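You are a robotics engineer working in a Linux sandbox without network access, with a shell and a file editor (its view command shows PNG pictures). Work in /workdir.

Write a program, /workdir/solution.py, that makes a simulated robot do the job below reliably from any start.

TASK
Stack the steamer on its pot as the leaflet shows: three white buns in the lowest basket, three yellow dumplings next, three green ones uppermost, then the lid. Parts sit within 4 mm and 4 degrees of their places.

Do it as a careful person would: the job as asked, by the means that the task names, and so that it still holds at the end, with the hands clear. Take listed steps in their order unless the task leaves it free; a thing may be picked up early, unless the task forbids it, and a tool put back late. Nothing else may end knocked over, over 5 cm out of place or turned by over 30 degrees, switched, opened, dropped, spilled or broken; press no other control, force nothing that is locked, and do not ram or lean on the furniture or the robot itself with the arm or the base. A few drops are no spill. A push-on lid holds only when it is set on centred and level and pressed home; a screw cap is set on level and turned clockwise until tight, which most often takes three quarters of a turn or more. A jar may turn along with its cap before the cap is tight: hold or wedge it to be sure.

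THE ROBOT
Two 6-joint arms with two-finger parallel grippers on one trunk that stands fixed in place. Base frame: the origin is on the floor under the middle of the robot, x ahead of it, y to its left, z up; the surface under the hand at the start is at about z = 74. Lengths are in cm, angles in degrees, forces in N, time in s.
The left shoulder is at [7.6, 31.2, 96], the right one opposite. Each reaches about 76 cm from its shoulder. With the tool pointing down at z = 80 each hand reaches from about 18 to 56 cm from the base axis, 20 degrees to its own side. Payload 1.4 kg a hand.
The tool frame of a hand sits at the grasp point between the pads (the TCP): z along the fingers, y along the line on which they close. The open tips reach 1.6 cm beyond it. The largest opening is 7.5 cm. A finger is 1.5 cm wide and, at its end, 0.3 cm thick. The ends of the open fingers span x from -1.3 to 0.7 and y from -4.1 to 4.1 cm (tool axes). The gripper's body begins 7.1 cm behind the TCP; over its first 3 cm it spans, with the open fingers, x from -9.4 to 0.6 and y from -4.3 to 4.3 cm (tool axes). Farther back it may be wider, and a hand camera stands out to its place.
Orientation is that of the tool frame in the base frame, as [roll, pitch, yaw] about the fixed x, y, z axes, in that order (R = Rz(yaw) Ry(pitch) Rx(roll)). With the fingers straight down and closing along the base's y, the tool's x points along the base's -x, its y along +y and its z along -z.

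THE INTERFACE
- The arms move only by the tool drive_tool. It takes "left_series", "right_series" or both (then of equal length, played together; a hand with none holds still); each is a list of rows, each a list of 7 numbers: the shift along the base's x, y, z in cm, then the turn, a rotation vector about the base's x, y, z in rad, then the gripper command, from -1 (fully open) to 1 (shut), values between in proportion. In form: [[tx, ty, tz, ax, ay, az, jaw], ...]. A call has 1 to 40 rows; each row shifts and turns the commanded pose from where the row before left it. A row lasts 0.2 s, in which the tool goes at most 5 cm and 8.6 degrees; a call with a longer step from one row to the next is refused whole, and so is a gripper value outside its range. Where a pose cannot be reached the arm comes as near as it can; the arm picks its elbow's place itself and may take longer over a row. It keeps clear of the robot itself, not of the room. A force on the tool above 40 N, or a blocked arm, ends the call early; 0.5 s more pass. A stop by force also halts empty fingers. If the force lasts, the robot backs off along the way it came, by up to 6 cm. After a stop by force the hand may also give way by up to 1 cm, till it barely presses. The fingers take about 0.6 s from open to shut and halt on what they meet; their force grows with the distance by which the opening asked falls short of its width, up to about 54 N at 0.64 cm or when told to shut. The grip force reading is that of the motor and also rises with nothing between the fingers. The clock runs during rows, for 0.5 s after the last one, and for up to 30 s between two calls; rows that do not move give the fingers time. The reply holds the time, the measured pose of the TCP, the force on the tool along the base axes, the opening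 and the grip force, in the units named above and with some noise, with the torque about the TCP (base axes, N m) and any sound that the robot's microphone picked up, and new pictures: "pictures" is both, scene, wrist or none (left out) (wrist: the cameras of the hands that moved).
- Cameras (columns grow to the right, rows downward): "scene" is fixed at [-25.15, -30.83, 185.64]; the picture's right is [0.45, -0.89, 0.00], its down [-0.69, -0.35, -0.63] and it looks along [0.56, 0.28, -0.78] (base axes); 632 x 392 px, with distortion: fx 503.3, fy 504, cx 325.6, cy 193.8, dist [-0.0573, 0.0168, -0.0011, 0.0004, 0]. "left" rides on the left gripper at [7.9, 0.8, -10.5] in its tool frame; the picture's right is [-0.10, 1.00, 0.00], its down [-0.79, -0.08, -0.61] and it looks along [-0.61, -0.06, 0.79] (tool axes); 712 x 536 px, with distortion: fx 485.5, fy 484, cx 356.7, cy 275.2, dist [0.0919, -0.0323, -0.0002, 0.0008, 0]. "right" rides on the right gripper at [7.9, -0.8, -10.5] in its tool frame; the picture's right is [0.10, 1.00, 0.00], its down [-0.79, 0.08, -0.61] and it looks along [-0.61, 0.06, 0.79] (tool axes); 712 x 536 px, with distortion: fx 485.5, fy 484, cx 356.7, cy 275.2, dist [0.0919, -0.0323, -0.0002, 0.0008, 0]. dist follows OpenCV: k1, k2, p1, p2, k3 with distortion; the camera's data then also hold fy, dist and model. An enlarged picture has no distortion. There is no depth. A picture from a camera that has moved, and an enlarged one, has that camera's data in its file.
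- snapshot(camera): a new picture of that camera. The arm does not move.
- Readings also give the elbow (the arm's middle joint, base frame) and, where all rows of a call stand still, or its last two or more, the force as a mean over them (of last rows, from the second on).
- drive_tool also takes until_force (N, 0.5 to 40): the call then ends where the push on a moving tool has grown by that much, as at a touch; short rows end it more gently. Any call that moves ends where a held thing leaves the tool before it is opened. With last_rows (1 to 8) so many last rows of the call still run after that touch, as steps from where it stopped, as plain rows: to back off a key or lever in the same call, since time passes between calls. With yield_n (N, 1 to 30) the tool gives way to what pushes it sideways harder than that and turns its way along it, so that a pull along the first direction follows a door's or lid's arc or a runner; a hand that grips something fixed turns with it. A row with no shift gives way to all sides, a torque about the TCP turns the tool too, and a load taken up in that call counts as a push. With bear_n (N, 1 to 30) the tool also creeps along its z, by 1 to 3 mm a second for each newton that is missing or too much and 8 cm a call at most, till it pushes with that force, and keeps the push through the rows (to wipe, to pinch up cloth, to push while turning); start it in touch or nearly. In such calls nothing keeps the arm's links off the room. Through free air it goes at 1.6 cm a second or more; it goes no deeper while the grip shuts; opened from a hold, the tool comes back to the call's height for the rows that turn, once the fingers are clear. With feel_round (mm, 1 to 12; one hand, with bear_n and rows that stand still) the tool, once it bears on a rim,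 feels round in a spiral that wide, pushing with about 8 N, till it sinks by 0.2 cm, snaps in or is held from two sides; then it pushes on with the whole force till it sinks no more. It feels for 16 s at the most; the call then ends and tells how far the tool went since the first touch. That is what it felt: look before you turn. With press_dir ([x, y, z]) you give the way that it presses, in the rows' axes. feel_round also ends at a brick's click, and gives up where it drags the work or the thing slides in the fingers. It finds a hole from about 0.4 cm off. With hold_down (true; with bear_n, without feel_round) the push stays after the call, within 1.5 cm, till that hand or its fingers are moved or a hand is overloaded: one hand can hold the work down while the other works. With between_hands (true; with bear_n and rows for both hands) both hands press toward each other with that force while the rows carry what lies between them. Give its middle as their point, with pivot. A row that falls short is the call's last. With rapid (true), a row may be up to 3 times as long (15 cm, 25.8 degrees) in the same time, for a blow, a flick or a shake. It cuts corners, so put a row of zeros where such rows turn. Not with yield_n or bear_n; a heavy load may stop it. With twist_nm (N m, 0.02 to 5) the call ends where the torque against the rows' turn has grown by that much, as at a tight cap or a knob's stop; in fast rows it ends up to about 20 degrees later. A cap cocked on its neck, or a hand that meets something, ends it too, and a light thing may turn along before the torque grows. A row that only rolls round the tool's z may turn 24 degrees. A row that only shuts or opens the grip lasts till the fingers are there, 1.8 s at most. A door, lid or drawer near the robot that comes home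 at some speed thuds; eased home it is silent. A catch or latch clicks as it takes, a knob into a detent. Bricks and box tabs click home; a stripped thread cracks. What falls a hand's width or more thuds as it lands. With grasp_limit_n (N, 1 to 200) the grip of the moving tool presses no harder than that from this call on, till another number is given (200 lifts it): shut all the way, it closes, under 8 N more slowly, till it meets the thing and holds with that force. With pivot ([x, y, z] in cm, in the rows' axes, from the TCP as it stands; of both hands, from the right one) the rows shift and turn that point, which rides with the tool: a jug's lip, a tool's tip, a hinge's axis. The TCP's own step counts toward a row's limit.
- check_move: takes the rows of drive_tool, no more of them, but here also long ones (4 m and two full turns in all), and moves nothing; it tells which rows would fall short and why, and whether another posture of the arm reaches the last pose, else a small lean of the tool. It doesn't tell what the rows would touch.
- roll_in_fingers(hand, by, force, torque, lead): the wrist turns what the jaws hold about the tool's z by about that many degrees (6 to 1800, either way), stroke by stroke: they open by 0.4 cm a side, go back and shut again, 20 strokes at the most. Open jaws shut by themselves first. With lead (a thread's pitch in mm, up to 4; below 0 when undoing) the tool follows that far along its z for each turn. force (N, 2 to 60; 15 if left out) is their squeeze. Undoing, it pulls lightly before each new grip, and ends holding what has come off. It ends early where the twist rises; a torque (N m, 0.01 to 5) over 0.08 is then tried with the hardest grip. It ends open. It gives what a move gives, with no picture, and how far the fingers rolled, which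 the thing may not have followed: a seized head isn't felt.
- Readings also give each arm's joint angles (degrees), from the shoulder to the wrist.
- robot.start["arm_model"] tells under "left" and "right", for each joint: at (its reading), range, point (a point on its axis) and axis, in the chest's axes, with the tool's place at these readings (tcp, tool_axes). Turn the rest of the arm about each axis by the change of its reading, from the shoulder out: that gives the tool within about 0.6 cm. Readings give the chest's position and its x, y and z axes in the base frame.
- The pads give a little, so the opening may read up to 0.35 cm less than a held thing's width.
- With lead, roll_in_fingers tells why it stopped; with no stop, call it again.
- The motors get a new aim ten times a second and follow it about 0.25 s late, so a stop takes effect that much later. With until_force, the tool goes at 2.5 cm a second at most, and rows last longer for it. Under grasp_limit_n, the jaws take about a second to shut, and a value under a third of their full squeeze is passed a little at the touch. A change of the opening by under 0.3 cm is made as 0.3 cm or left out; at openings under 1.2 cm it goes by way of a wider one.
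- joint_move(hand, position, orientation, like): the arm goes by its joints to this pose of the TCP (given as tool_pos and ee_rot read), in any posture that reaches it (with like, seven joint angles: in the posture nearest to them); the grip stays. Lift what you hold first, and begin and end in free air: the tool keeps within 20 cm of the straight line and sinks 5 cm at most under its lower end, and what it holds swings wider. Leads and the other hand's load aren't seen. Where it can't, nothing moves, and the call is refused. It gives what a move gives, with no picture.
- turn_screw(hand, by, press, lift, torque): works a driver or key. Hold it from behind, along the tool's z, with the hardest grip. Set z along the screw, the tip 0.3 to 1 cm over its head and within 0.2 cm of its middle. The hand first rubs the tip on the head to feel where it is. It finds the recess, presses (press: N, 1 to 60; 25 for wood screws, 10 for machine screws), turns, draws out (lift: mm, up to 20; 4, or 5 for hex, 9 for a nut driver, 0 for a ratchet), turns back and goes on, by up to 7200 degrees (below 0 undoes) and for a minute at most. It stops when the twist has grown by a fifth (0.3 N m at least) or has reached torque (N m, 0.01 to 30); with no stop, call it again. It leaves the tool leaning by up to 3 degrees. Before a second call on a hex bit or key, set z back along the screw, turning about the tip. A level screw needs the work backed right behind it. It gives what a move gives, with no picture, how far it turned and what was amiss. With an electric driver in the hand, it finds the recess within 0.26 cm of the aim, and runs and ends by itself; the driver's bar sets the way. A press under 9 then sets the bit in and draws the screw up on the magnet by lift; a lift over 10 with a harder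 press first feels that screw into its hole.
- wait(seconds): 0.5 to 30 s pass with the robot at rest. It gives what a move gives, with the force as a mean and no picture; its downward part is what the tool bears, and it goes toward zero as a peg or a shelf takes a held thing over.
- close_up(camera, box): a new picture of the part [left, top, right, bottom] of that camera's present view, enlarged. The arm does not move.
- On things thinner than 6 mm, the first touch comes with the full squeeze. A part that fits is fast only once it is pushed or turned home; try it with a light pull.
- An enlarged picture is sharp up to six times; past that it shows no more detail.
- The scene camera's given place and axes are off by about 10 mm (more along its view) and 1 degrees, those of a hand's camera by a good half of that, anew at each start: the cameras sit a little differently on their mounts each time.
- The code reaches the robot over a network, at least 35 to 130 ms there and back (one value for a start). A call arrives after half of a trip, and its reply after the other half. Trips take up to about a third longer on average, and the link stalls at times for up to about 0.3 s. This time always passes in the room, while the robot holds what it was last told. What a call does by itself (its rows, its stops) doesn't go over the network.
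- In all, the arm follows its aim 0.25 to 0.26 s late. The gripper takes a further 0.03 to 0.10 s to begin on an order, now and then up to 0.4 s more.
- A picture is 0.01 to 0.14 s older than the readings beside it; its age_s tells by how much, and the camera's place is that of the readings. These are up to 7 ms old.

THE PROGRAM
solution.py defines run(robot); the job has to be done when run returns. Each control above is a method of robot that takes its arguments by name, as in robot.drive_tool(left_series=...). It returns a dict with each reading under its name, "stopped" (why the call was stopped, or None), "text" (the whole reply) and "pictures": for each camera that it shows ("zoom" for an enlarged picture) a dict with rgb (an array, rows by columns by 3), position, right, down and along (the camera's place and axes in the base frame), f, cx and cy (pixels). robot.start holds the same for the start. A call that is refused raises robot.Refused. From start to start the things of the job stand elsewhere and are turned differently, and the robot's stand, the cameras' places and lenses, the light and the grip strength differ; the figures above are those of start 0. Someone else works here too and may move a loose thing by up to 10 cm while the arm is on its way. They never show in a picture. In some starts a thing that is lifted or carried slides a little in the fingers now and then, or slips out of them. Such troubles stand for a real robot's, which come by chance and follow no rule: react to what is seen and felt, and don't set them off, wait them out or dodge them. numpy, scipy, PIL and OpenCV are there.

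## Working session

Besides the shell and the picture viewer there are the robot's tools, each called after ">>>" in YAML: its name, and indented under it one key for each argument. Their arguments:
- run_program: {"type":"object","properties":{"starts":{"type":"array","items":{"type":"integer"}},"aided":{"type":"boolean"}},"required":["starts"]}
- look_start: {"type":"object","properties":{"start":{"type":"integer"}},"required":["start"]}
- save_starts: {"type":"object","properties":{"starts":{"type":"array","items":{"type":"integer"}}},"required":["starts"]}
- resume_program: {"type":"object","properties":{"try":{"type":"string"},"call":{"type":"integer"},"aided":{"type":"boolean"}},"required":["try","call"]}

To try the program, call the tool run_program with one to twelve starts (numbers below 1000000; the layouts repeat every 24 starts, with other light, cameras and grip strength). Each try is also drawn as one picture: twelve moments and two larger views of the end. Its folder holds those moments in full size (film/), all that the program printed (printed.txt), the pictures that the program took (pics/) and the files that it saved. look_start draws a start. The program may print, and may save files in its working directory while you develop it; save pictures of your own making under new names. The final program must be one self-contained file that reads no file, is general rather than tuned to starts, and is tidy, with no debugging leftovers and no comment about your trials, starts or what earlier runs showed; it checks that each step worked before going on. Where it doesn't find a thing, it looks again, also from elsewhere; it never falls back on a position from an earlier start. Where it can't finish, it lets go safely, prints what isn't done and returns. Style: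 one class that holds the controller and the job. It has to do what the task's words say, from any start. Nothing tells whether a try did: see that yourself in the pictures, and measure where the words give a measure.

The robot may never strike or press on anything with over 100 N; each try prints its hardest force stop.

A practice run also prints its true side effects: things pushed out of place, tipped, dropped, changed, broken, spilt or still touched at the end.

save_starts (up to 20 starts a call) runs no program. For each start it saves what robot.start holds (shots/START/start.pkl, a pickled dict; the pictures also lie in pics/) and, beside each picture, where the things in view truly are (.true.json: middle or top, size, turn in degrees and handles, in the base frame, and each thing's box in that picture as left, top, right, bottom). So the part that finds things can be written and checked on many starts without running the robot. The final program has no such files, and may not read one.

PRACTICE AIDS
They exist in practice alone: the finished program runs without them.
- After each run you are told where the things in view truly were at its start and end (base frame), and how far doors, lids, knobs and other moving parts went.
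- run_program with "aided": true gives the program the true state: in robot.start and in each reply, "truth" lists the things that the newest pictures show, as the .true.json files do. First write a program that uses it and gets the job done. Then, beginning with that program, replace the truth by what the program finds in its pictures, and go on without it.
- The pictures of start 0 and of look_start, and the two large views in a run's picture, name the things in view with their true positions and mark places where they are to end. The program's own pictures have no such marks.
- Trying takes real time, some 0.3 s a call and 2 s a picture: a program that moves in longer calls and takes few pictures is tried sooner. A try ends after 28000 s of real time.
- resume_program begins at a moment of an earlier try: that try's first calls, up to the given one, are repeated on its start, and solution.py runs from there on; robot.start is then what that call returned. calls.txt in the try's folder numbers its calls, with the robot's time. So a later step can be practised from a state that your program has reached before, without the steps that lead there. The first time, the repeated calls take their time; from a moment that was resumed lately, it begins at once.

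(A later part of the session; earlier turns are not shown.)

```bash
cd /workdir; cat src/c_find.py src/d_plan.py
```

```text
    # ------------------------------------------------------------ finding things
    def find_board(self, views):
        """The board is the dark rectangle of its size."""
        x, y = (np.arange(*span, 0.5) for span in WORK_AREA)
        places = np.stack([*grid(x, y), np.full(x.size * y.size, BOARD_TOP)], 1)
        dark, shown = np.zeros((2, len(places)))
        for view in views:
            points = apply(inv(view.pose), places)
            pixels = project(view, points)
            clear = (lookup(view.clear, pixels) > 0) & (points[:, 2] > 10) & (points[:, 2] < 60)
            dark += clear & lookup(view.tints["dark"] & ~view.tints["yellow"], pixels)
            shown += clear
        darkness = np.where(shown > 0, dark / np.maximum(shown, 1), 0.3).reshape(x.size, y.size)
        best = -np.inf
        offsets = np.stack(np.meshgrid(*[np.arange(-24, 24.1, 0.5)] * 2, indexing="ij"), -1)
        for angle in np.arange(0, 180, 1.5):
            beyond = (abs(offsets @ spin(2, angle)[:2, :2]) - BOARD_SIZE / 2).max(2)
            inside, around = (beyond < 0) & (beyond > -3), (beyond > 0) & (beyond < 2)
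            fit = cv2.filter2D(darkness, -1, inside / inside.sum() - around / around.sum()).ravel()
            if fit.max() > best:
                best, self.board = fit.max(), frame(places[fit.argmax()], angle * UP)

    def beyond_board(self, points):
        return (abs(apply(inv(self.board), points)[..., :2]) - BOARD_SIZE / 2).max(-1)

    def free_places(self, kind, centre=None, reach=np.inf):
        """Places where a part could stand: on the table, the board or the slats of an open basket."""
        x, y = grid(*(np.arange(*span, 0.35) for span in WORK_AREA))
        places = np.c_[x, y, np.full(len(x), TABLE)]
        if centre is not None:
            places = places[norm(places[:, :2] - centre[:2], axis=1) < reach]
        if kind in LAYERS:
            places[self.beyond_board(places) < 0, 2] = BOARD_TOP
        radius = SHAPES[kind].radius
        free = np.ones(len(places), bool)
        for thing in sorted(self.things, key=lambda t: self.place(t)[2]):
            apart = norm(places[:, :2] - self.place(thing)[:2], axis=1)
            free &= apart > 0.85 * (radius + SHAPES[thing.kind].radius)
            if kind in LAYERS and thing.kind == "basket":
                within = apart < WALL - 0.85 * radius
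                places[within, 2] = self.place(thing)[2] + FLOOR
                free |= within
        return places[free]

    def search(self, kind, views, places):
        """How well a part at each of these places fits the views, by its colour and its outline."""
        shape = SHAPES[kind]
        spots = np.vstack([radius * level(np.arange(0, 360, 60.0)) + height * UP for radius, height in shape.spots])
        tinted, tint_count, edges, edge_count = np.zeros((4, len(places)))
        in_range = []
        for view in views:
            points = apply(inv(view.pose), places[:, None] + spots)
            pixels = project(view, points)
            clear = (lookup(view.clear, pixels) > 0) & (points[..., 2] > 8) & (points[..., 2] < 55)
            tinted += (clear & lookup(view.tints[shape.tint], pixels)).sum(1)
            tint_count += clear.sum(1)
            in_range.append(clear.sum(1) >= 3)
        colour = tinted / np.maximum(tint_count, 6)
        cells = np.round(places / (6, 6, 0.5)) @ (1e6, 1e3, 1)
        for cell in np.unique(cells[colour > 0.4]):
            members = np.flatnonzero((cells == cell) & (colour > 0.4))
            for view, near in zip(views, in_range):
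                some = members[near[members]]
                if len(some):
                    poses = inv(view.pose) @ frame(places[some])
                    points, tangents = self.visible(view, kind, inv(view.pose) @ frame(places[some].mean(0)))
                    every = 1 if kind in LAYERS else 3
                    total, shown = edge_score(view, view.coarse, poses, points[::every], tangents[::every])
                    edges[some] += total
                    edge_count[some] += shown
        return edges / (edge_count + 8) * np.minimum(0.4 + 0.8 * colour, 1)

    def discover(self, kind, views, count, centre=None, reach=np.inf):
        """Add up to count parts of a kind that the views show, and return them."""
        places = self.free_places(kind, centre, reach)
        scores = self.search(kind, views, places)
        found = []
        for _ in range(count + 3):
            if len(found) == count or scores.max(initial=0) < 0.5:
                break
            place = places[scores.argmax()]
            before = self.state.copy(), self.covariance.copy()
            thing = self.add(kind, place)
            votes = []
            for view in views:
                self.enter(view)
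                votes.append(self.match(view, thing))
            print("discover", kind, place, round(scores.max(), 2), votes.count(True), votes.count(False))  # DEV
            good = votes.count(True) > votes.count(False)
            if good:
                found.append(thing)
            else:
                self.things.remove(thing)
                self.state, self.covariance = before
            scores[norm(places - place, axis=1) < (1.7 * SHAPES[kind].radius if good else 1.2)] = 0
        return found

    def read_slats(self, view, basket):
        """Learn the way in which a basket's slats run: along it, the shade of its floor changes least."""
        x, y = np.meshgrid(*[np.arange(-6.2, 6.21, 0.1)] * 2)
        pose = inv(self.camera(view.hand)) @ self.pose(basket)
        points = np.c_[x.ravel(), y.ravel(), np.full(x.size, FLOOR)]
        pixels = project(view, apply(pose, points))
        shown = self.unhidden(view, apply(self.pose(basket), points)) & (lookup(view.clear, pixels) > 0)
        shown = cv2.erode((shown.reshape(x.shape) & (np.hypot(x, y) < 6.2)).astype(np.float32), np.ones((7, 7)))
        if shown.sum() < 1200:
            return
        floor = cv2.remap(view.soft.mean(2), pixels.reshape(*x.shape, 2).astype(np.float32), None, cv2.INTER_LINEAR)
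        usual = cv2.GaussianBlur(floor * shown, (0, 0), 5) / (cv2.GaussianBlur(shown, (0, 0), 5) + 1e-6)
        shade, points = (floor - usual)[shown > 0], points[shown.ravel() > 0]

        def explained(angle):
            strips = (points @ level(angle + 90) * 10 + 70).astype(int)
            return (np.bincount(strips, shade) ** 2 / (np.bincount(strips) + 3)).sum() / (shade @ shade + 1e-9)

        angles = max(np.arange(0, 180, 2.0), key=explained) + np.arange(-3, 3.1, 0.5)
        shares = np.array([explained(angle) for angle in angles])
        weights = np.maximum(shares - 0.9 * shares.max(), 0) + 1e-9
        doubt = 0.5 + 1000 / shown.sum()
        view.slats = getattr(view, "slats", []) + [(basket, weights @ angles / weights.sum(), shares.max(), shown.sum())]  # DEV
        if shares.max() > 0.45:
            surprise = wrap(weights @ angles / weights.sum() - basket.slats, 180)
            gain = 1 / (1 + doubt / max(basket.slats_doubt, (surprise / 3) ** 2))
            basket.slats, basket.slats_doubt = basket.slats + gain * surprise, gain * doubt

    def slat_bearing(self, basket):
        return bearing(self.pose(basket)[:3, :3] @ level(basket.slats))

    def read_handles(self, views, pot):
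        """The bearing of the pot's handles, taken so that the pot's back is away from the robot."""
        shares = np.linspace(0.1, 0.9, 4)[:, None, None]
        wire = (HANDLE[:-1] + shares * np.diff(HANDLE, axis=0)).reshape(-1, 2)
        wire = np.c_[np.vstack([wire, -wire]), np.full(2 * len(wire), HANDLE_HEIGHT)]
        tangents = np.tile(unit(np.pad(np.diff(HANDLE, axis=0), ((0, 0), (0, 1)))), (8, 1))
        angles = bearing(self.place(pot)) + np.arange(0, 180, 1.0)
        scores = np.zeros(len(angles))
        for view in views:
            self.enter(view)
            if self.match(view, pot):
                for i, angle in enumerate(angles):
                    pose = inv(self.camera(view.hand)) @ frame(self.place(pot), angle * UP)
                    eye = inv(pose)[:3, 3]
                    keep = ~blocks("pot", wire, eye)
                    for side in (-1, 1):
                        edge = wire + side * HANDLE_WIRE * unit(np.cross(tangents, eye - wire))
                        scores[i] += edge_score(view, view.fine, pose[None], edge[keep], tangents[keep])[0][0]
        near = (scores.argmax() + np.arange(-3, 4)) % len(angles)
        weights = scores[near] - scores[near].min() + 1e-9
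        return angles[scores.argmax()] + weights @ np.arange(-3, 4) / weights.sum()

    # ------------------------------------------------------------ planning
    def solve(self, hand, poses):
        """The joint readings at which the tool truly has these poses, and the room to the limits."""
        aim = poses
        for _ in range(4):
            joints, room = inverse(hand, aim)
            aim = poses @ inv(self.tool(hand, joints=joints)) @ forward(hand, joints)
        return joints, room

    def reach(self, hand, pose):
        joints, room = self.solve(hand, pose)
        if room < -0.25:
            raise Setback(f"the {hand} hand does not reach {pose[:3, 3].round(1)}")
        return joints

    def over(self, hand, pose, height):
        """A tool pose a height above another, tipped up as far as the arm's stretch needs."""
        poses = above(hand, pose, height, np.linspace(0, 3 * height, 9))
        return poses[np.argmax(np.minimum(self.solve(hand, poses)[1], 0.5))]

    def arm_balls(self, hand, joints):
        """Balls that cover an arm with its fingers and its load."""
        centres, radii = self.bulk(hand, joints)
        points = [(x, y, z) for x, z in ((0, 0), (-1, -3), (-1, -6), (-4, -5)) for y in (-3, 0, 3)]
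        load = self.arms[hand].load
        if load:
            points = np.vstack([points, apply(self.own_pose(load), surface(load.kind)[::2])])
        return np.vstack([centres, apply(self.tool(hand, joints=joints), points)]), np.r_[radii, [1.8] * len(points)]

    def clearance(self, hand, joints, opening, skip=None, load=None, other=()):
        """For each row of joints, the least gap between the arm and the room.

        skip is a thing to leave out, load one that rides in the hand, other rows of the other arm's joints.
        """
        points = np.vstack([finger(side, opening) for side in (-1, 1)])
        if load:
            points = np.vstack([points, apply(self.own_pose(load), surface(load.kind))])
        centres, radii = self.bulk(hand, joints)
        radii = np.r_[np.zeros(len(points)), radii + 0.2]
        points = np.concatenate([apply(self.tool(hand, joints=joints), points), centres], 1)
        height = points[..., 2]
        gaps = np.minimum(height - TABLE, np.maximum(points[..., 0] - TRUNK_FRONT, height - TRUNK_TOP))
        if self.board is not None:
            gaps = np.minimum(gaps, np.maximum(self.beyond_board(points), height - BOARD_TOP))
        if self.leaflet is not None:
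            local = apply(inv(self.leaflet), points)
            before = local[..., 1] + LEAFLET_LEAN * local[..., 2]
            gaps = np.minimum(gaps, np.max([before, height - LEAFLET_TOP, abs(local[..., 0]) - 32], 0))
        for thing in self.things:
            if thing is not skip and not thing.hand:
                near = abs(points - self.place(thing)).max(-1) < SHAPES[thing.kind].radius + 9
                gaps[near] = np.minimum(gaps[near], distance(thing.kind, apply(inv(self.pose(thing)), points[near])))
        balls = [(centres, sizes + ARM_MARGIN) for centres, sizes in (self.arm_balls(OTHER[hand], j) for j in other)]
        if self.base.thing:
            wire = np.c_[np.vstack([HANDLE, -HANDLE]), np.full(2 * len(HANDLE), HANDLE_HEIGHT)]
            balls.append((apply(frame(self.place(self.base.thing), self.handles * UP), wire), np.full(len(wire), 0.8)))
        for centres, sizes in balls:
            near = np.all((points > centres.min(0) - 12) & (points < centres.max(0) + 12), -1)
            gaps[near] = np.minimum(gaps[near], (cdist(points[near], centres) - sizes).min(1))
        return (gaps - radii).min(1)

    def rate(self, hand, poses, opening, lift, skip=None):
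        """How good tool poses are to come down to from lift above: by their gaps and by the arm's room."""
        gap, room = np.full((2, len(poses)), np.inf)
        some = np.flatnonzero(inverse(hand, poses)[1] > -4)
        for share in (0, 0.3, 1):
            for rows in np.array_split(some, len(some) // 400 + 1) if len(some) else ():
                joints, spare = self.solve(hand, above(hand, poses[rows], share * lift))
                room[rows] = np.minimum(room[rows], spare)
                if (spare > 0).any():
                    rows, joints = rows[spare > 0], joints[spare > 0]
                    gap[rows] = np.minimum(gap[rows], self.clearance(hand, joints, opening, skip))
            some = some[(room[some] > 0) & (gap[some] > -0.1)]
        merit = np.full(len(poses), -np.inf)
        merit[some] = np.interp(gap[some], (-0.1, 0.5, 2), (-0.6, 0.7, 1.4)) + 0.25 * np.minimum(room[some], 1.2)
        return merit

    def rate_slot(self, hand, slot, poses, opening, skip=None):
        """Rate tool poses at a slot, each at its best height for letting go: (merits, heights)."""
        drops = np.array(DROPS if slot.kind in LAYERS else [0])
        merits = np.array([self.rate(hand, frame(drop * UP) @ poses, opening + RELEASE, slot.lift, skip) - 0.9 * drop
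                           for drop in drops])
        return merits.max(0), drops[merits.argmax(0)]

    def plan_round(self, hand, thing, slot):
        """The best hold of a dumpling or the lid. It keeps its tilt and roll, but may be turned on the way.

        A roll lifts one finger over the rim of the basket.
        """
        headings, width = np.arange(0, 360, 6.0), HOLDS[thing.kind].width
        tilt, roll = grid(np.arange(18, 62, 3.0), np.arange(-24, 25, 8.0) if thing.kind in LAYERS else [0])
        grips = body_grip(thing.kind, headings, tilt[:, None], roll[:, None])
        put = self.rate_slot(hand, slot, (self.slot_pose(slot) @ grips).reshape(-1, 4, 4), width, thing)[0]
        put = put.reshape(len(tilt), -1) - (0.03 if thing.kind == "shumai" else 0.008) * abs(roll[:, None])
        some = np.argsort(-put.max(1))[:30]
        grips, put, tilt = grips[some], put[some], tilt[some]
        plans = []
        for opening, bonus in ((min(width + 2.8, FULL_OPENING), 0.1), (width + 1.8, 0), (width + 1.1, -0.3)):
            pick = self.rate(hand, (self.pose(thing) @ grips).reshape(-1, 4, 4), opening, self.lift_for(thing), thing)
            pick = pick.reshape(put.shape) + bonus
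            merit = np.minimum(pick.max(1), put.max(1)) + 0.3 * (pick.max(1) + put.max(1)) - 0.004 * tilt
            i = merit.argmax()
            plans.append(Record(hand=hand, merit=merit[i], opening=opening, grip=grips[i, pick[i].argmax()],
                                tipping=np.eye(4), end=self.slot_pose(slot) @ grips[i, put[i].argmax()]))
        return max(plans, key=lambda plan: plan.merit)

    def plan_basket(self, hand, thing, slot):
        """The best hold of a basket's wall, from which its slats can be turned along the pot's handles.

        A far basket is pinched with the hand leaning toward the robot, which tips it up into the hold.
        """
        heading, tilt, side = grid(np.arange(0, 360, 6.0), np.arange(12, 62, 4.0), (-1, 1))
        grips = wall_grip(heading, tilt, side)
        slats = self.handles + wrap(self.slat_bearing(thing) - self.handles, 180) - bearing(self.pose(thing)[:3, 0])
        ends = self.slot_pose(slot) @ spin(2, -slats) @ grips
        fits = self.rate_slot(hand, slot, ends, HOLDS["basket"].width, thing)[0].reshape(60, -1)
        rows = np.arange(60)
        choices = np.array([fits[(rows + k) % 60] - 0.1 * abs(wrap(k, 30)) - (k % 30 > 0) - (k > 0) for k in rows])
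        put, turns = choices.max(0).ravel(), 6.0 * choices.argmax(0).ravel()
        plans = []
        for lean in (0, 8, 16, 24, 32, 40):
            pivot = frame(grips[:, :3, 3])
            tipping = pivot @ frame(turn=-lean * side[:, None] * level(heading)) @ inv(pivot)
            pick = np.full(len(put), -np.inf)
            some = np.isfinite(put)
            pick[some] = self.rate(hand, self.pose(thing) @ (tipping @ grips)[some], 4.0, self.lift_for(thing))
            merit = np.minimum(pick, put) + 0.3 * (pick + put) - 0.03 * lean - 0.006 * tilt
            i = merit.argmax()
            plans.append(Record(hand=hand, merit=merit[i], opening=4.0, grip=tipping[i] @ grips[i], tipping=tipping[i],
                                end=self.slot_pose(slot) @ spin(2, turns[i] - slats) @ grips[i]))
            if merit[i] > 1.8:
                break
        return max(plans, key=lambda plan: plan.merit)

    def plan(self, thing, slot):
        """The best plan of both hands; the nearer one is preferred."""
        planner = self.plan_basket if thing.kind == "basket" else self.plan_round
        plans = [planner(hand, thing, slot) for hand in HANDS]
        return max(plans, key=lambda plan: plan.merit - 0.02 * norm(self.place(thing) - shoulder(plan.hand)))

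    def plan_setting(self, thing, slot):
        """The best pose, relative to its slot, in which to let go of a held thing. A dumpling may be tipped."""
        turns = np.arange(0, 360, 3.0)
        cost = 0.002 * abs(wrap(self.handles + turns - bearing(self.pose(thing)[:3, 0])))
        if thing.kind == "basket":
            cost = 0.03 * abs(wrap(turns, 180)) + 2 * (abs(wrap(turns, 180)) > 1)
            turns = turns - thing.slats
        tips = [np.eye(4), *frame(0.15 * UP, 6 * level(np.arange(0, 360, 60)))] if thing.kind in LAYERS else [np.eye(4)]
        best = (-np.inf, None)
        for i, tip in enumerate(tips):
            settings = spin(2, turns) @ tip
            poses = self.slot_pose(slot) @ settings @ inv(self.own_pose(thing))
            merits, drops = self.rate_slot(thing.hand, slot, poses, self.posture[thing.hand].opening)
            merits -= cost + 0.4 * (i > 0)
            k = merits.argmax()
            best = max(best, (merits[k], frame(drops[k] * UP) @ settings[k]), key=lambda choice: choice[0])
            if best[0] > 0.6:
                break
        print("   setting merit %.2f" % best[0], best[1] is not None and step(np.eye(4), best[1]).round(2), "held", step(np.eye(4), self.own_pose(thing)).round(2))  # DEV
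        if best[1] is None:
            raise Setback(f"the {thing.kind} cannot be set down as it is held")
        return best[1]

    def route(self, hand, goal):
        """Joint waypoints to a goal: straight if that is clear, else over the lowest clear arc."""
        start = self.posture[hand].joints

        def gaps(rows):
            return self.clearance(hand, rows, self.posture[hand].opening, load=self.arms[hand].load,
                                  other=[self.posture[OTHER[hand]].joints])

        def raised(joints, height, back):
            pose = forward(hand, joints)
            place = pose[:3, 3] - back * level(joints[0]) + max(height - pose[2, 3], 0) * UP
            poses = frame(place, -np.outer(np.arange(0, 42, 3), level(joints[0] + 90))) @ frame(-pose[:3, 3]) @ pose
            options, room = inverse(hand, poses)
            return options[np.argmax(room > 0.2)] if (room > 0.2).any() else joints

        ends, at_ends = forward(hand, np.array([start, goal]))[:, :3, 3], gaps(np.array([start, goal]))
        if at_ends[1] < 0:
            raise Setback(f"no room for the {hand} hand at {ends[1].round(1)}")
        arcs = sorted(((rise, *backs) for rise in (-9, 0, 2, 4, 7, 11, 16, 22) for backs in
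                       ((0, 0), (0, 7), (7, 0), (7, 7), (14, 14))), key=lambda arc: arc[0] + 0.4 * sum(arc[1:]))
        fair = []
        for rise, first, last in arcs:
            height = ends[:, 2].max() + rise if rise >= 0 else 0
            path = np.array([start, raised(start, height, first), raised(goal, height, last), goal])
            rows = np.vstack([np.linspace(a, b, int(abs(b - a).max() / 1.2) + 2) for a, b in zip(path, path[1:])])
            away = norm(forward(hand, rows)[:, None, :3, 3] - ends, axis=2)
            wanted, found = np.minimum((at_ends - 0.25 + 0.2 * away).min(1), 2.2), gaps(rows)
            spare = (found - wanted).min()
            if spare >= 0 and self.is_allowed(hand, rows):
                print("   route", hand[0], rise, first, last, "ends", at_ends.round(1), "least %.1f" % found.min())  # DEV
                return path[1:]
            if spare < 0 and (found > np.minimum(wanted, 1.2) - 0.2).all():
                fair.append((spare, path, rows))
        for _, path, rows in sorted(fair, key=lambda choice: -choice[0])[:3]:
            if self.is_allowed(hand, rows):
                print("   route fair", hand[0], round(_, 2), "ends", at_ends.round(1), "least %.1f" % gaps(rows).min())  # DEV
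                return path[1:]
        raise Setback(f"no clear way for the {hand} hand")

    def is_allowed(self, hand, joints):
        """Whether the robot itself would let the tool follow these rows of joints."""
        joints = joints[np.linspace(0, len(joints) - 1, 30).astype(int)]
        poses = forward(hand, np.vstack([self.arms[hand].aim, joints[1:]]))
        text = self.robot.check_move(**self.series(hand, step(poses[:-1], poses[1:])))["text"]
        if "short by" in text: print("CHECK", text[:300])  # DEV
        return "short by" not in text

    def viewpoint(self, hand, target, steepness, busy=(), unlike=()):
        """Joints from which a hand's camera has a good view of a place, clear of the other arm's poses."""
        heading, slant, span, roll = grid(bearing(target - shoulder(hand)) + np.arange(-72, 73, 12.0),
                                          steepness + np.arange(-35, 15, 7.0), (25, 29, 33, 38, 44),
                                          np.arange(-120, 121, 30.0))
        sights = tool_pose(target, heading, 90 - slant) @ frame(-np.outer(span, UP), np.outer(roll, UP))
        lens, poses = sights[:, :3, 3], sights @ spin(1, VIEW_LEAD) @ frame(-self.mount(hand)[:3, 3])
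        joints, room = self.solve(hand, poses)
        merit = (-abs(slant - steepness) / 8 - abs(span - 28) / 8 - abs(joints[:, 4:]).sum(1) / 200
                 - abs(joints - self.posture[hand].joints).max(1) / 200)
        for used in unlike:
            merit -= 3 * (norm(lens - used, axis=1) < 12)
        some = np.flatnonzero((room > 0.8) & (poses[:, 2, 3] > TABLE + 12) & (slant > 10))
        some = some[np.argsort(-merit[some])[:600]]
        if len(some):
            other = [self.posture[OTHER[hand]].joints, *busy]
            merit = merit[some] + 3 * np.minimum(self.clearance(hand, joints[some], FULL_OPENING, other=other) - 3, 0)
            for row in busy or other:
                centres, radii = self.arm_balls(OTHER[hand], row)
                for spot in target + 6 * level(np.arange(0, 360, 45.0)):
                    along = np.maximum(unit(lens[some] - spot) @ (centres - spot).T, 0)
                    hit = (norm(centres - spot, axis=1) ** 2 - along ** 2 < radii ** 2).any(1)
                    merit -= 0.4 * hit / max(len(busy), 1)
            k = some[merit.argmax()]; print("   viewpoint", hand[0], "merit %.1f" % merit.max(), "heading %.0f" % heading[k], "slant", slant[k], "span", span[k], "roll", roll[k])  # DEV
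            if merit.max() > -7:
                return joints[some[merit.argmax()]]
        raise Setback(f"the {hand} camera has no view of {target.round(1)}")
```

```bash
cd /workdir; cat src/e_move.py src/z_dev.py
```

```text
    # ------------------------------------------------------------ moving
    def take_in(self, reply, hand=None, path=()):
        """Note a reply's readings. The slack in a joint's gear follows the way that it last went."""
        posture = {}
        for name in HANDS:
            joints, slack = self.read_joints(reply, name), self.posture[name].slack
            stops = [self.posture[name].joints, *(path[:-1] if name == hand else ()), joints]
            for change in np.diff(stops, axis=0):
                slack = np.clip(slack - change / BACKLASH, -1, 1)
            posture[name] = Record(joints=joints, slack=slack, opening=reply[name + "_gripper_width"])
        self.assume(posture)

    def series(self, hand, rows):
        jaw = self.arms[hand].jaw
        return {hand + "_series": [[*row[:3].tolist(), *np.radians(row[3:]).tolist(), jaw] for row in rows]}

    def play(self, hand, rows, path=(), **options):
        """Send rows to a hand. Whatever ends them early is a setback."""
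        for first in range(0, len(rows), 40):
            reply = self.robot.drive_tool(**self.series(hand, rows[first:first + 40]), **options)
            self.take_in(reply, hand, path)
            short = reply["stopped"] or "short by" in reply["text"]
            if short: print("SHORT", self.robot.n, reply["stopped"], [l for l in reply["text"].split("\n") if "short by" in l])  # DEV
            if self.has_lost_load(hand):
                thing, self.arms[hand].load = self.arms[hand].load, None
                self.realign(hand, reply)
                self.lose(thing)
                raise Setback(f"the {thing.kind} slipped out of the {hand} hand")
            if short:
                self.realign(hand, reply)
                raise Setback(f"the {hand} hand was stopped")

    def realign(self, hand, reply):
        """After a call that ended early, give the arm a known aim again, at which it stays where it is."""
        joints = self.posture[hand].joints
        self.arms[hand].aim = joints + self.lag(hand, joints, np.zeros(6))
        pose = forward(hand, self.arms[hand].aim)
        angles = Rotation.from_matrix(pose[:3, :3]).as_euler("xyz", degrees=True)
        with suppress(self.robot.Refused):
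            self.take_in(self.robot.joint_move(hand=hand, position=pose[:3, 3].tolist(), orientation=angles.tolist(),
                                               like=list(reply[hand + "_joint angles"])))

    def has_lost_load(self, hand):
        load = self.arms[hand].load
        return bool(load) and self.posture[hand].opening < 0.55 * HOLDS[load.kind].width

    def lag(self, hand, joints, way):
        """How far each joint's aim must lie beyond it for it to move that way (0: to stay put)."""
        arm = self.arms[hand]
        own, load = weight_torques(hand, joints), np.zeros(6)
        if arm.load:
            centre = apply(self.own_pose(arm.load), [2 * UP])[0]
            load = weight_torques(hand, joints, [(6, centre, HOLDS[arm.load.kind].mass)])
        friction = FRICTION + DRAG * abs(own + load) + arm.extra_lag[(way > 0).astype(int), np.arange(6)]
        return way * friction - DROOP * own - GIVE * load

    def learn_lag(self, hand, way):
        """Explain where the joints that moved have stopped: by a drift of the commanded pose, else by friction."""
        arm, joints = self.arms[hand], self.posture[hand].joints
        surprise = abs(way) * np.clip(arm.aim - joints - self.lag(hand, joints, way), -3, 3)
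        drifts = inv(step(forward(hand, arm.aim), forward(hand, arm.aim + 0.01 * np.eye(6))).T / 0.01) * DRIFT
        felt = drifts * abs(way)[:, None]
        drift = drifts @ felt.T @ np.linalg.solve(felt @ felt.T + 0.3 ** 2 * np.eye(6), surprise)
        arm.aim = arm.aim - drift
        arm.extra_lag[(way > 0).astype(int), np.arange(6)] += 0.25 * np.clip(way * (surprise - drift), -0.6, 0.6)

    def drive(self, hand, path, pace):
        """Follow joint waypoints at pace (cm a row). Each joint's aim leads it by its lag."""
        arm = self.arms[hand]
        start = joints = self.posture[hand].joints
        aims = [arm.aim]
        for goal in path:
            way = np.sign(goal - joints) * (abs(goal - joints) > 0.03)
            if way.any():
                ahead, needed = aims[-1] - joints, self.lag(hand, goal, way)
                stuck = (abs(goal - joints) < 1) & (way * (ahead - needed) > 0) & (abs(ahead - needed) < 1.5)
                taut = joints + np.where(stuck, ahead, self.lag(hand, joints, 0.85 * way))
                aims += self.subdivide(hand, aims[-1], taut, 4.5, ease=False)
                aims += self.subdivide(hand, taut, goal + np.where(stuck, ahead, needed), pace, ease=True)
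                start, joints = joints, goal
        if len(aims) > 1:
            poses = forward(hand, np.array(aims + aims[-1:]))
            arm.aim = aims[-1]
            self.play(hand, step(poses[:-1], poses[1:]), path)
            moved = self.posture[hand].joints - start
            self.learn_lag(hand, np.sign(moved) * (abs(moved) > (0.25 if len(path) == 1 else 1.5)))

    @staticmethod
    def subdivide(hand, start, end, pace, ease):
        """Aims from start to end, one a row."""
        shares = np.linspace(0, 1, 41)
        poses = forward(hand, start + shares[:, None] * (end - start))
        steps = step(poses[:-1], poses[1:])
        rows = np.r_[0, np.cumsum(np.maximum(norm(steps[:, :3], axis=1), norm(steps[:, 3:], axis=1) / 1.8))] / pace
        times = np.linspace(0, 1, int(rows[-1] * (1.5 if ease else 1)) + 2)[1:]
        if ease:
            times = times ** 2 * (3 - 2 * times)
        return [start + share * (end - start) for share in np.interp(times * rows[-1], rows, shares)]

    def travel(self, hand, joints):
        """Go a long way. If the other arm is in the way and free, it is parked first."""
        try:
            path = self.route(hand, joints)
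        except Setback:
            if self.arms[OTHER[hand]].load:
                raise
            self.park(OTHER[hand])
            path = self.route(hand, joints)
        self.drive(hand, path, 2.5 if self.arms[hand].load else 4.0)

    def park(self, hand):
        self.drive(hand, self.route(hand, inverse(hand, tool_pose(*PARKED[hand]))[0]), 4.0)

    def slide(self, hand, *poses):
        """Go a short way, slowly and straight."""
        self.drive(hand, self.solve(hand, np.array(poses))[0], 0.8)

    def sunk(self, hand, goal, point):
        """The joints at which the shoulder alone has lowered a point of the tool to the height of its goal."""
        joints = self.posture[hand].joints
        for _ in range(2):
            heights = apply(self.tool(hand, joints=joints + np.outer((0, 1), SHOULDER_LIFT)), [point])[:, 0, 2]
            joints = joints + SHOULDER_LIFT * (apply(goal, [point])[0, 2] - heights[0]) / (heights[1] - heights[0])
        return joints

    def settle(self, hand, goal, tolerance, point=(0, 0, 0), tries=6, hovering=False):
        """Trim a point of the tool onto its goal, or, hovering, to where the shoulder will lower it onto it.

        Shoulder and elbow move in jerks, so they are used last.
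        """
        for _ in range(tries):
            joints = self.sunk(hand, goal, point) if hovering else self.posture[hand].joints
            poses = self.tool(hand, joints=joints + 0.1 * np.eye(7, 6, -1)) @ frame(point)
            error = step(poses[0], goal @ frame(point)) / tolerance
            if abs(error).max() < 1:
                return True
            for used in ((1, hovering, 0, 1, 1, 1), (1, 1, 0, 1, 1, 1), (1, 1, 1, 1, 1, 1)):
                slopes = step(poses[0], poses[1:]).T / 0.1 / np.array(tolerance)[:, None] * used
                change = np.linalg.solve(slopes.T @ slopes + 0.05 * np.eye(6), slopes.T @ error)
                if abs(error - slopes @ change).max() < 0.7:
                    break
            change[abs(slopes * change).max(0) < 0.3] = 0
            change *= min(1, 5 / (abs(change).max() + 1e-9))
            if hovering and abs(change[1]) < 0.4:
                change[1] = 0
            self.drive(hand, [self.posture[hand].joints + change], 0.6)
        return False

    def open(self, hand, opening):
        self.arms[hand].jaw = max(1 - 2 * opening / FULL_OPENING, -1.0)
        self.arms[hand].load = None
        self.play(hand, np.zeros((3, 6)))

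    def close(self, hand, force):
        """Shut the fingers with a limited force, and return the width at which they halt."""
        self.arms[hand].jaw = 1.0
        for _ in range(6):
            before = self.posture[hand].opening
            self.play(hand, np.zeros((3, 6)), grasp_limit_n=force)
            if before - self.posture[hand].opening < 0.04:
                break
        return self.posture[hand].opening

    def look(self, hand):
        self.take_in(self.robot.wait(seconds=0.5))
        return self.study(self.develop(hand, self.robot.snapshot(camera=hand)["pictures"][hand]))



# ======================================================================== DEV
import pickle, time, traceback
np.set_printoptions(precision=2, suppress=True, linewidth=190)
KIND = {'steamer pot': 'pot', 'steamer basket': 'basket', 'steamer lid': 'lid', 'pork bun': 'bun', 'shumai dumpling': 'shumai', 'cabbage dumpling': 'green'}
LOG = open('dev.log', 'w')
def log(*a):
    print(*a, file=LOG, flush=True)
_print = print
def print(*a, **k):
    _print(*a, **{'file': LOG, 'flush': True, **k})
def overlay(v):
    im = v.rgb[..., ::-1].copy()
    cs, _ = cv2.findContours(v.clear, cv2.RETR_LIST, cv2.CHAIN_APPROX_SIMPLE); cv2.drawContours(im, cs, -1, (255, 128, 0), 1)
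    for th, sup, odd, n, px, f in getattr(v, 'log', []):
        for u, k in zip(px, f): cv2.circle(im, tuple((u * 16).astype(int).tolist()), 14, (0, 0, 255) if k else (255, 0, 255), -1, cv2.LINE_AA, 4)
        cv2.putText(im, '%s %.2f %.0f' % (th.kind[:2], sup, odd), tuple((px.mean(0) - (35, 0)).astype(int).tolist()), 0, .5, (255, 0, 0) if sup > .55 and odd < 40 else (0, 255, 255), 2)
    return im
class Spy:
    def __init__(s, robot):
        s.r = robot; s.start = robot.start; s.Refused = robot.Refused; s.n = 0; s.truth = None; s.clock = 0; s.last = robot.start
    def __getattr__(s, name):
        def call(**k):
            r = getattr(s.r, name)(**k); s.n += 1
            if name == 'snapshot': s.truth = r.get('truth')
            if r.get('stopped') or 'heard' in r.get('text', '').lower() or 'sound' in r.get('text', '').lower(): print('EVENT', s.n, r.get('stopped'), [l for l in r['text'].split('\n') if 'sound' in l.lower() or 'heard' in l.lower()])
            if 'clock' in r: s.clock = r['clock']; s.last = r
            return r
        return call
class Dev(Steamer):
    shots = 0; moves = []
    pot = property(lambda self: self.base.thing)
    def develop(self, hand, picture):
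        v = super().develop(hand, picture); v.rgb = np.asarray(picture['rgb']); v.truth = self.robot.truth; v.n = self.robot.n; return v
    def true_of(self, v, th):
        c = [t for t in v.truth or [] if KIND.get(t['name']) == th.kind]
        mid = apply(self.pose(th), [(0, 0, SHAPES[th.kind].height / 2)])[0]
        if not c: return None, mid
        t = min(c, key=lambda t: norm(np.array(t['centre']) - mid - getattr(self, 'gauge', 0)))
        return (t if norm(np.array(t['centre']) - mid) < 6 else None), mid
    def study(self, v):
        v.log = []
        super().study(v)
        if self.pot is not None:
            im = overlay(v); cv2.imwrite('v%03d.jpg' % v.n, im, [cv2.IMWRITE_JPEG_QUALITY, 85])
            s = []
            t, mid = self.true_of(v, self.pot)
            if t: self.gauge = np.array(t['centre']) - mid
            for th, sup, odd, n, px, f in v.log:
                x = '%s%s %.2f/%.0f' % (th.kind[:2], '*' if th.hand else '', sup, odd) + ('' if any(th is o for o in v.seen) else ' MISS')
                t, mid = self.true_of(v, th)
                if t and (th.hand or norm(mid[:2] - self.place(self.pot)[:2]) < 8 or norm(mid - self.tool(v.hand)[:3, 3]) < 10):
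                    x += ' e%s tl%.0f/%s' % ((mid + getattr(self, 'gauge', 0) - t['centre']).round(2), np.degrees(np.arccos(min(1, self.pose(th)[2, 2]))), t['tilt'])
                    s.append(x)
                elif 'MISS' in x or not v.truth and th.hand: s.append(x)
            for b, ang, share, cnt in getattr(v, 'slats', []):
                t, mid = self.true_of(v, b)
                rd = bearing(self.pose(b)[:3, :3] @ level(ang))
                s.append('sl%s %.1f sh%.2f n%d est %.1f' % ('*' if b.hand else '', wrap(rd - (t['yaw'] if t else self.handles), 180), share, cnt, wrap(self.slat_bearing(b) - (t['yaw'] if t else self.handles), 180)))
            v.slats = []
            print('   look', v.n, v.hand[0], 't%.0f' % self.robot.clock, len(v.seen), '|', ' | '.join(s))
        return v
    def drive(self, hand, path, pace):
        q0 = self.posture[hand].joints; a0 = self.arms[hand].aim
        super().drive(hand, path, pace)
        self.moves.append(dict(hand=hand, q0=q0, a0=a0, path=np.array(path), q=self.posture[hand].joints, aim=self.arms[hand].aim, n=self.robot.n, load=self.arms[hand].load and self.arms[hand].load.kind, held=self.arms[hand].load and self.own_pose(self.arms[hand].load)))
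    def settle(self, hand, goal, tolerance, point=(0, 0, 0), **k):
        def err(): return step(self.tool(hand, joints=self.sunk(hand, goal, point) if k.get('hovering') else None) @ frame(point), goal @ frame(point))
        n = self.robot.n; e0 = err()
        ok = super().settle(hand, goal, tolerance, point, **k)
        print('   settle' + 'H' * k.get('hovering', 0), self.robot.n, ok, self.robot.n - n, e0, '->', err())
        return ok
    def take_pot(self, views):
        super().take_pot(views); print('handles %.1f' % self.handles)
def run(robot):
    S = Dev(Spy(robot)); t0 = time.process_time()
    try:
        EXPERIMENT(S) if 'EXPERIMENT' in globals() else S.run()
    except Exception:
        print(traceback.format_exc()); _print(traceback.format_exc()[-600:])
    pickle.dump(S.moves, open('moves.pkl', 'wb'))
    print('END', S.robot.n, S.robot.clock)
    _print('calls', S.robot.n, 'clock', S.robot.clock, 'cpu %.0f' % (time.process_time() - t0))
```

```bash
cd /workdir; cat src/f_job.py
```

```text
    # ------------------------------------------------------------ surveying
    def survey(self):
        """Look over the table from both sides, learn the arms' errors and find all parts."""
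        views = []
        for hand in HANDS:
            self.drive(hand, [inverse(hand, tool_pose(*PARKED[hand]))[0]], 4.0)
        for hand in HANDS:
            for pose in SURVEY[hand]:
                self.drive(hand, [inverse(hand, tool_pose(*pose))[0]], 4.0)
                views.append(self.look(hand))
            self.drive(hand, [inverse(hand, tool_pose(*PARKED[hand]))[0]], 4.0)
        now = self.posture
        for hand in HANDS:
            self.learn_fingertips([view for view in views if view.hand == hand])
        self.rough_in(views)
        self.covariance *= 3
        for hand in HANDS:
            self.learn_fingertips([view for view in views if view.hand == hand])
        for view in views:
            self.enter(view)
        self.find_board(views)
        for kind, count in PARTS.items():
            self.discover(kind, views, count)
        for view in views:
            self.study(view)
        self.assume(now)
        self.homes = [(thing.kind, self.place(thing)) for thing in self.things if thing.kind != "pot"]
        self.take_pot(views if self.of_kind("pot") else self.seek("pot"))
        self.leaflet = frame(self.place(self.base.thing), self.handles * UP) @ frame((0, -LEAFLET_BEHIND, 0))

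    def take_pot(self, views):
        """Make the pot that these views show the base of the stack."""
        self.base.thing, now = self.of_kind("pot")[0], self.posture
        self.handles = self.read_handles(views, self.base.thing)
        self.assume(now)

    def of_kind(self, kind):
        return [thing for thing in self.things if thing.kind == kind]

    def lose(self, thing):
        """Strike off a thing that is not where it was thought to be."""
        self.last_places[thing.kind] = self.place(thing)
        self.things.remove(thing)
        for slot in (self.base, *self.slots):
            if slot.thing is thing:
                slot.thing = None

    def seek(self, kind):
        """Look for a missing part: round the place where it was, then all over the table. Returns the views."""
        targets = [(np.array([x, y, TABLE]), np.inf) for x, y in SEARCH_PLACES]
        if kind in self.last_places:
            place = self.last_places.pop(kind)
            below = [self.place(t)[2] for t in self.things if norm((self.place(t) - place)[:2]) < WALL]
            targets[:0] = [(np.array([*place[:2], max(below, default=TABLE) + 2]), 16)] * 3
        views = []
        for target, reach in targets:
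            last = views[-1].hand if views else None
            hand = min(HANDS, key=lambda name: norm(target - shoulder(name)) + 15 * (name == last))
            try:
                self.travel(hand, self.viewpoint(hand, target, 60, unlike=[view.pose[:3, 3] for view in views]))
            except Setback as setback:
                print(setback)
                continue
            views.append(self.look(hand))
            now = self.posture
            found = len(views) > 1 and self.discover(kind, views, PARTS[kind] - len(self.of_kind(kind)), target, reach)
            for view in views if found else ():
                self.study(view)
            self.assume(now)
            if found:
                return views
        raise Setback(f"a {kind} is not to be found")

    # ------------------------------------------------------------ the leaflet
    def lay_out(self):
        """The leaflet's steps, each a list of slots to fill."""
        def slot(kind, below, offset=(0, 0, 0)):
            lift = 5.8 if kind in LAYERS else FOOT + 3.0
            self.slots.append(Record(kind=kind, below=below, offset=offset, lift=lift, thing=None, tries=0))
            return self.slots[-1]

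        steps, below = [], self.base
        for kind in LAYERS:
            below = slot("basket", below)
            steps += [[below], [slot(kind, below, RING * level(angle)) for angle in (-90, 30, 150)]]
        return steps + [[slot("lid", below)]]

    def slot_places(self, slot):
        """Where a slot's part belongs, as told by the part below it and as told by the pot."""
        below = slot.below.thing
        middle = self.place(below) + (FLOOR if slot.kind in LAYERS else SHAPES[below.kind].height - FOOT) * UP
        turn = wrap(self.slat_bearing(below) - self.handles, 180) if below.kind == "basket" else 0
        bases = frame([middle, (*self.place(self.base.thing)[:2], middle[2])], np.outer(self.handles + np.r_[turn, 0], UP))
        return apply(bases, [slot.offset])[:, 0]

    def slot_pose(self, slot):
        """The pose to aim at: between the two places, as far as the play of a seat allows."""
        near, far = self.slot_places(slot)
        return frame(near + unit(far - near) * min(0.5 * norm(far - near), 0.12), self.handles * UP)

    def misfit(self, slot):
        """How far a slot's part is off: sideways, in height, in tilt and in the turn of its slats."""
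        pose = self.pose(slot.thing)
        off = pose[:3, 3] - self.slot_places(slot)
        turn = wrap(self.slat_bearing(slot.thing) - self.handles, 180) if slot.kind == "basket" else 0
        return np.array([norm(off[:, :2], axis=1).max(), abs(off[0, 2]), np.degrees(norm(pose[:2, 2])), abs(turn)])

    def is_right(self, slot):
        """Whether a placed part is to stay. The limits widen with each new try."""
        limits = np.array(SOFT_LIMITS if slot.kind in LAYERS else LIMITS)
        return (self.misfit(slot) < limits * (0.9 + 0.1 * slot.tries)).all()

    # ------------------------------------------------------------ picking and placing
    def lift_for(self, thing):
        """How far above its grip the hand must be to clear a thing, and the basket that it may lie in."""
        within = any(norm((self.place(thing) - self.place(basket))[:2]) < WALL for basket in self.of_kind("basket"))
        return 5.8 if within and thing.kind in LAYERS else LIFT

    def confirm(self, hand, thing):
        """Look whether a thing and its loose neighbours are still where they were."""
        self.look(hand)
        placed = [slot.thing for slot in self.slots]
        for other in self.things:
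            loose = other is thing or not (other in placed or self.riders(other))
            if loose and other.misses and norm(self.place(other) - self.place(thing)) < 15:
                self.lose(other)
                raise Setback(f"a {other.kind} is no longer where it was")

    def inspect(self, thing, hands):
        """Measure how a thing lies in the hand, where it may have slid."""
        self.loosen(thing, CARRIED)
        seen = [thing in self.look(hand).seen for hand in hands]
        if thing.misses and not any(seen):
            raise Setback(f"the {thing.kind} is not seen in the {thing.hand} hand")

    def pick(self, thing, plan):
        hand, lift, hold = plan.hand, self.lift_for(thing), HOLDS[thing.kind]
        arm = self.arms[hand]

        def goal(height):
            return self.over(hand, self.pose(thing) @ plan.grip, height)

        self.open(hand, plan.opening)
        self.travel(hand, self.reach(hand, goal(lift)))
        thing.misses = 0
        self.confirm(hand, thing)
        self.settle(hand, goal(lift), ROUGH, tries=3)
        arm.retreat = lift
        self.slide(hand, goal(0.9))
        self.confirm(hand, thing)
        self.settle(hand, goal(0), GRASPING, hovering=True)
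        self.settle(hand, goal(0), GRASPING)
        stood = self.pose(thing)
        width = self.close(hand, hold.force)
        print("closed", thing.kind, width, step(self.tool(hand), goal(0)).round(2))  # DEV
        if abs(width - hold.width) > 0.35:
            self.open(hand, plan.opening)
            self.loosen(thing, NUDGED)
            raise Setback(f"the fingers missed the {thing.kind}")
        for slot in self.slots:
            if slot.thing is thing:
                slot.thing = None
        held = inv(self.tool(hand)) @ stood @ plan.tipping
        held[1, 3] -= (held @ inv(plan.tipping) @ plan.grip)[1, 3]
        self.reset(thing, held, SLID if thing.kind == "basket" else (0.08, 0.05, 0.08, 2, 2), hand)
        thing.slats_doubt += 4 ** 2
        arm.load = thing
        if thing.kind in LAYERS:
            depth = np.r_[0.06 * (inv(held) @ self.mount(hand))[:3, 3], 0, 0, 0]
            self.forget(arm.errors["illusion"], np.diag(ARM_ERRORS["illusion"][1]) ** 2 + np.outer(depth, depth))
            self.look(hand)
        self.withdraw(hand)

    def put(self, thing, slot, post):
        """Carry the held thing to its slot and let go there, while the other hand watches from its post."""
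        hand, observer = thing.hand, OTHER[thing.hand]

        def goal(height):
            return self.over(hand, self.slot_pose(slot) @ setting @ inv(self.own_pose(thing)), height)

        def settle(height, tolerance, **options):
            return self.settle(hand, goal(height), tolerance, self.own_pose(thing)[:3, 3], **options)

        def lower(height):
            sunk = self.sunk(hand, frame(height * UP) @ goal(0), self.own_pose(thing)[:3, 3])
            self.drive(hand, [sunk], 0.3)

        setting = self.plan_setting(thing, slot)
        for _ in range(3):
            self.travel(hand, self.reach(hand, goal(slot.lift + 0.5)))
            if abs(self.posture[observer].joints - post).max() > 5:
                self.travel(observer, post)
            self.inspect(thing, (hand, observer))
            if slot.below.thing.misses > 1:
                raise Setback(f"the {slot.below.kind} is no longer where it was")
            setting = self.plan_setting(thing, slot)
            if norm(step(self.tool(hand), goal(slot.lift))) < 10:
                break
        settle(slot.lift, ROUGH)
        self.arms[hand].retreat = slot.lift
        if thing.kind in LAYERS:
            self.slide(hand, goal(1.0))
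            settle(0, AIMING, hovering=True)
            lower(0)
            settle(0, SETTING, tries=3)
        else:
            for _ in range(4):
                self.slide(hand, goal(FOOT + 0.8))
                self.inspect(thing, (observer,))
                setting = self.plan_setting(thing, slot)
                settle(0, SEATING, hovering=True)
                lower(-0.3)
                self.inspect(thing, (observer,))
                error = step(self.slot_pose(slot), self.pose(thing))
                turn = wrap(self.slat_bearing(thing) - self.handles, 180) if thing.kind == "basket" else 0
                print("seated?", error.round(2), round(turn, 1))  # DEV
                if error[2] < 0.3 and norm(error[:2]) < 0.2 and abs(turn) < 1.5:
                    break
        self.release(hand, self.slot_pose(slot)[2, 3], slot)

    def release(self, hand, height, slot=None):
        """Let go of what a hand holds, which then rests at a height, and draw the hand away."""
        thing = self.arms[hand].load
        self.leave(thing, height, (0.15, 0.15, 0.03, 0.5, 0.5) if thing.kind in LAYERS else (0.2, 0.2, 0.25, 2, 2))
        thing.slats_doubt += 2 ** 2
        if slot:
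            slot.thing = thing
            slot.tries += 1
            self.loosen(slot.below.thing, (0.04, 0.04, 0, 0, 0))
        self.open(hand, self.posture[hand].opening + RELEASE)
        self.withdraw(hand)

    def withdraw(self, hand):
        """Take the hand up out of what it is in. Empty fingers are first drawn back along their length."""
        arm = self.arms[hand]
        height, arm.retreat = arm.retreat, 0
        if height and arm.load:
            self.slide(hand, self.over(hand, self.tool(hand), height))
        elif height:
            back = self.tool(hand) @ frame((0, 0, -1.5))
            self.slide(hand, self.over(hand, back, 1.2), self.over(hand, back, height))

    def put_aside(self, hand):
        """Set what a hand holds down on a free place where such a part has stood."""
        thing = self.arms[hand].load
        homes = [place for kind, place in self.homes if (kind in LAYERS) == (thing.kind in LAYERS) and all(
            norm((self.place(other) - place)[:2]) > 0.97 * (SHAPES[other.kind].radius + SHAPES[thing.kind].radius)
            for other in self.things if other is not thing)]
        places = frame(np.reshape(homes, (-1, 1, 3)), np.outer(np.arange(0, 360, 10), UP)).reshape(-1, 4, 4)
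        poses = frame(0.25 * UP) @ places @ inv(self.own_pose(thing))
        merits = self.rate(hand, poses, self.posture[hand].opening + RELEASE, LIFT)
        if not np.isfinite(merits).any():
            raise Setback(f"there is no place to set the {thing.kind} down")
        best = merits.argmax()
        self.travel(hand, self.reach(hand, self.over(hand, poses[best], LIFT)))
        self.arms[hand].retreat = LIFT
        self.slide(hand, self.over(hand, poses[best], 0.8))
        self.settle(hand, poses[best], SETTING)
        self.release(hand, places[best, 2, 3])
        self.loosen(thing, NUDGED)

    # ------------------------------------------------------------ the job
    def choose(self, slot):
        """The part for a slot, and the plan for it. One that has strayed into the basket comes first."""
        taken = [other.thing for other in self.slots]
        free = [slot.thing] if slot.thing else [thing for thing in self.of_kind(slot.kind) if thing not in taken]
        strays = [thing for thing in free if norm((self.place(thing) - self.place(self.base.thing))[:2]) < WALL]
        options = []
        for thing in sorted(strays or free, key=lambda t: -self.place(t)[1]):
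            plan = self.plan(thing, slot)
            options.append((plan.merit, thing, plan))
            print("plan", thing.kind, self.place(thing).round(1), plan.hand, round(plan.merit, 2), round(plan.opening, 1),  # DEV
                  "tilt", np.degrees(np.arccos(-plan.end[2, 2])).round(), "incline", np.degrees(np.arcsin(plan.end[2, 1])).round(), "lean", norm(step(np.eye(4), plan.tipping)[3:]).round(),  # DEV
                  "heads", bearing((self.pose(thing) @ plan.grip)[:3, 2]).round(), bearing(plan.end[:3, 2]).round())  # DEV
            if plan.merit > 0.8:
                break
        merit, thing, plan = max(options, key=lambda option: option[0])
        if not np.isfinite(merit):
            raise Setback(f"no hold was found for a {slot.kind}")
        return thing, plan

    def fill(self, slot):
        self.recover()
        thing, plan = self.choose(slot)
        hand, observer = plan.hand, OTHER[plan.hand]
        busy = [self.solve(hand, above(hand, plan.end, height))[0] for height in (0, slot.lift + 0.5)]
        target = self.place(slot.below.thing) + 7 * UP
        post = self.viewpoint(observer, target, 22 if slot.kind in LAYERS else 50, busy)
        if abs(self.posture[observer].joints - post).max() > 5:
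            self.travel(observer, post)
        self.pick(thing, plan)
        self.put(thing, slot, post)

    def review(self, slots):
        """Look at the parts of a step with both cameras, until each has been seen twice."""
        things = [slot.thing for slot in slots]
        target = np.mean([self.place(thing) for thing in things], 0) + 3 * UP
        hands = sorted(HANDS, key=lambda hand: norm(self.tool(hand)[:3, 3] - target))
        views = []
        for hand in hands * 2:
            with suppress(Setback):
                steepness = 70 if slots[0].kind in LAYERS else 55
                self.travel(hand, self.viewpoint(hand, target, steepness, unlike=[view.pose[:3, 3] for view in views]))
                views.append(self.look(hand))
            sightings = [sum(thing in view.seen for view in views) for thing in things]
            if min(sightings) >= 2:
                break
        for slot in slots: print("reviewed", slot.kind, self.misfit(slot).round(2), sightings)  # DEV
        for thing, count in zip(things, sightings):
            if not count:
                if thing.misses:
                    self.lose(thing)
                raise Setback(f"the {thing.kind} is not seen at its place")

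    def free_hands(self):
        for hand in HANDS:
            self.withdraw(hand)
            if self.arms[hand].load:
                self.put_aside(hand)

    def recover(self):
        """Get ready for a pick: the hands are free, and all parts are known."""
        self.free_hands()
        placed = [slot.thing for slot in self.slots]
        for thing in list(self.things):
            if thing.misses > 1 and thing not in placed and not self.riders(thing):
                self.lose(thing)
        for kind, count in PARTS.items():
            while len(self.of_kind(kind)) < count:
                views = self.seek(kind)
                if kind == "pot":
                    self.take_pot(views)

    def complete(self, slots):
        """Do one step of the leaflet, and mend it until it is right."""
        for _ in range(8 + 2 * len(slots)):
            try:
                for slot in slots:
                    if not slot.thing:
                        self.fill(slot)
                self.free_hands()
                self.review(slots)
                wrong = [slot for slot in slots if not self.is_right(slot)]
                if not wrong:
                    return
                for slot in wrong:
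                    self.fill(slot)
            except Setback as setback:
                print(setback)
        raise Setback(f"the step with the {slots[0].kind} did not succeed")

    def run(self):
        steps = self.lay_out()
        try:
            self.survey()
            for slots in steps:
                self.complete(slots)
        except (Setback, self.robot.Refused) as trouble:
            print("Stopped:", trouble)
        try:
            self.free_hands()
            for hand in HANDS:
                self.travel(hand, inverse(hand, tool_pose(*PARKED[hand]))[0])
        except (Setback, self.robot.Refused) as trouble:
            print("The hands are not parked:", trouble)
        undone = [slot.kind for slot in self.slots if not slot.thing or (self.misfit(slot) > TASK_LIMITS).any()]
        print("Not in place: " + ", ".join(undone) if undone else "The steamer is stacked.")


def run(robot):
    Steamer(robot).run()
```

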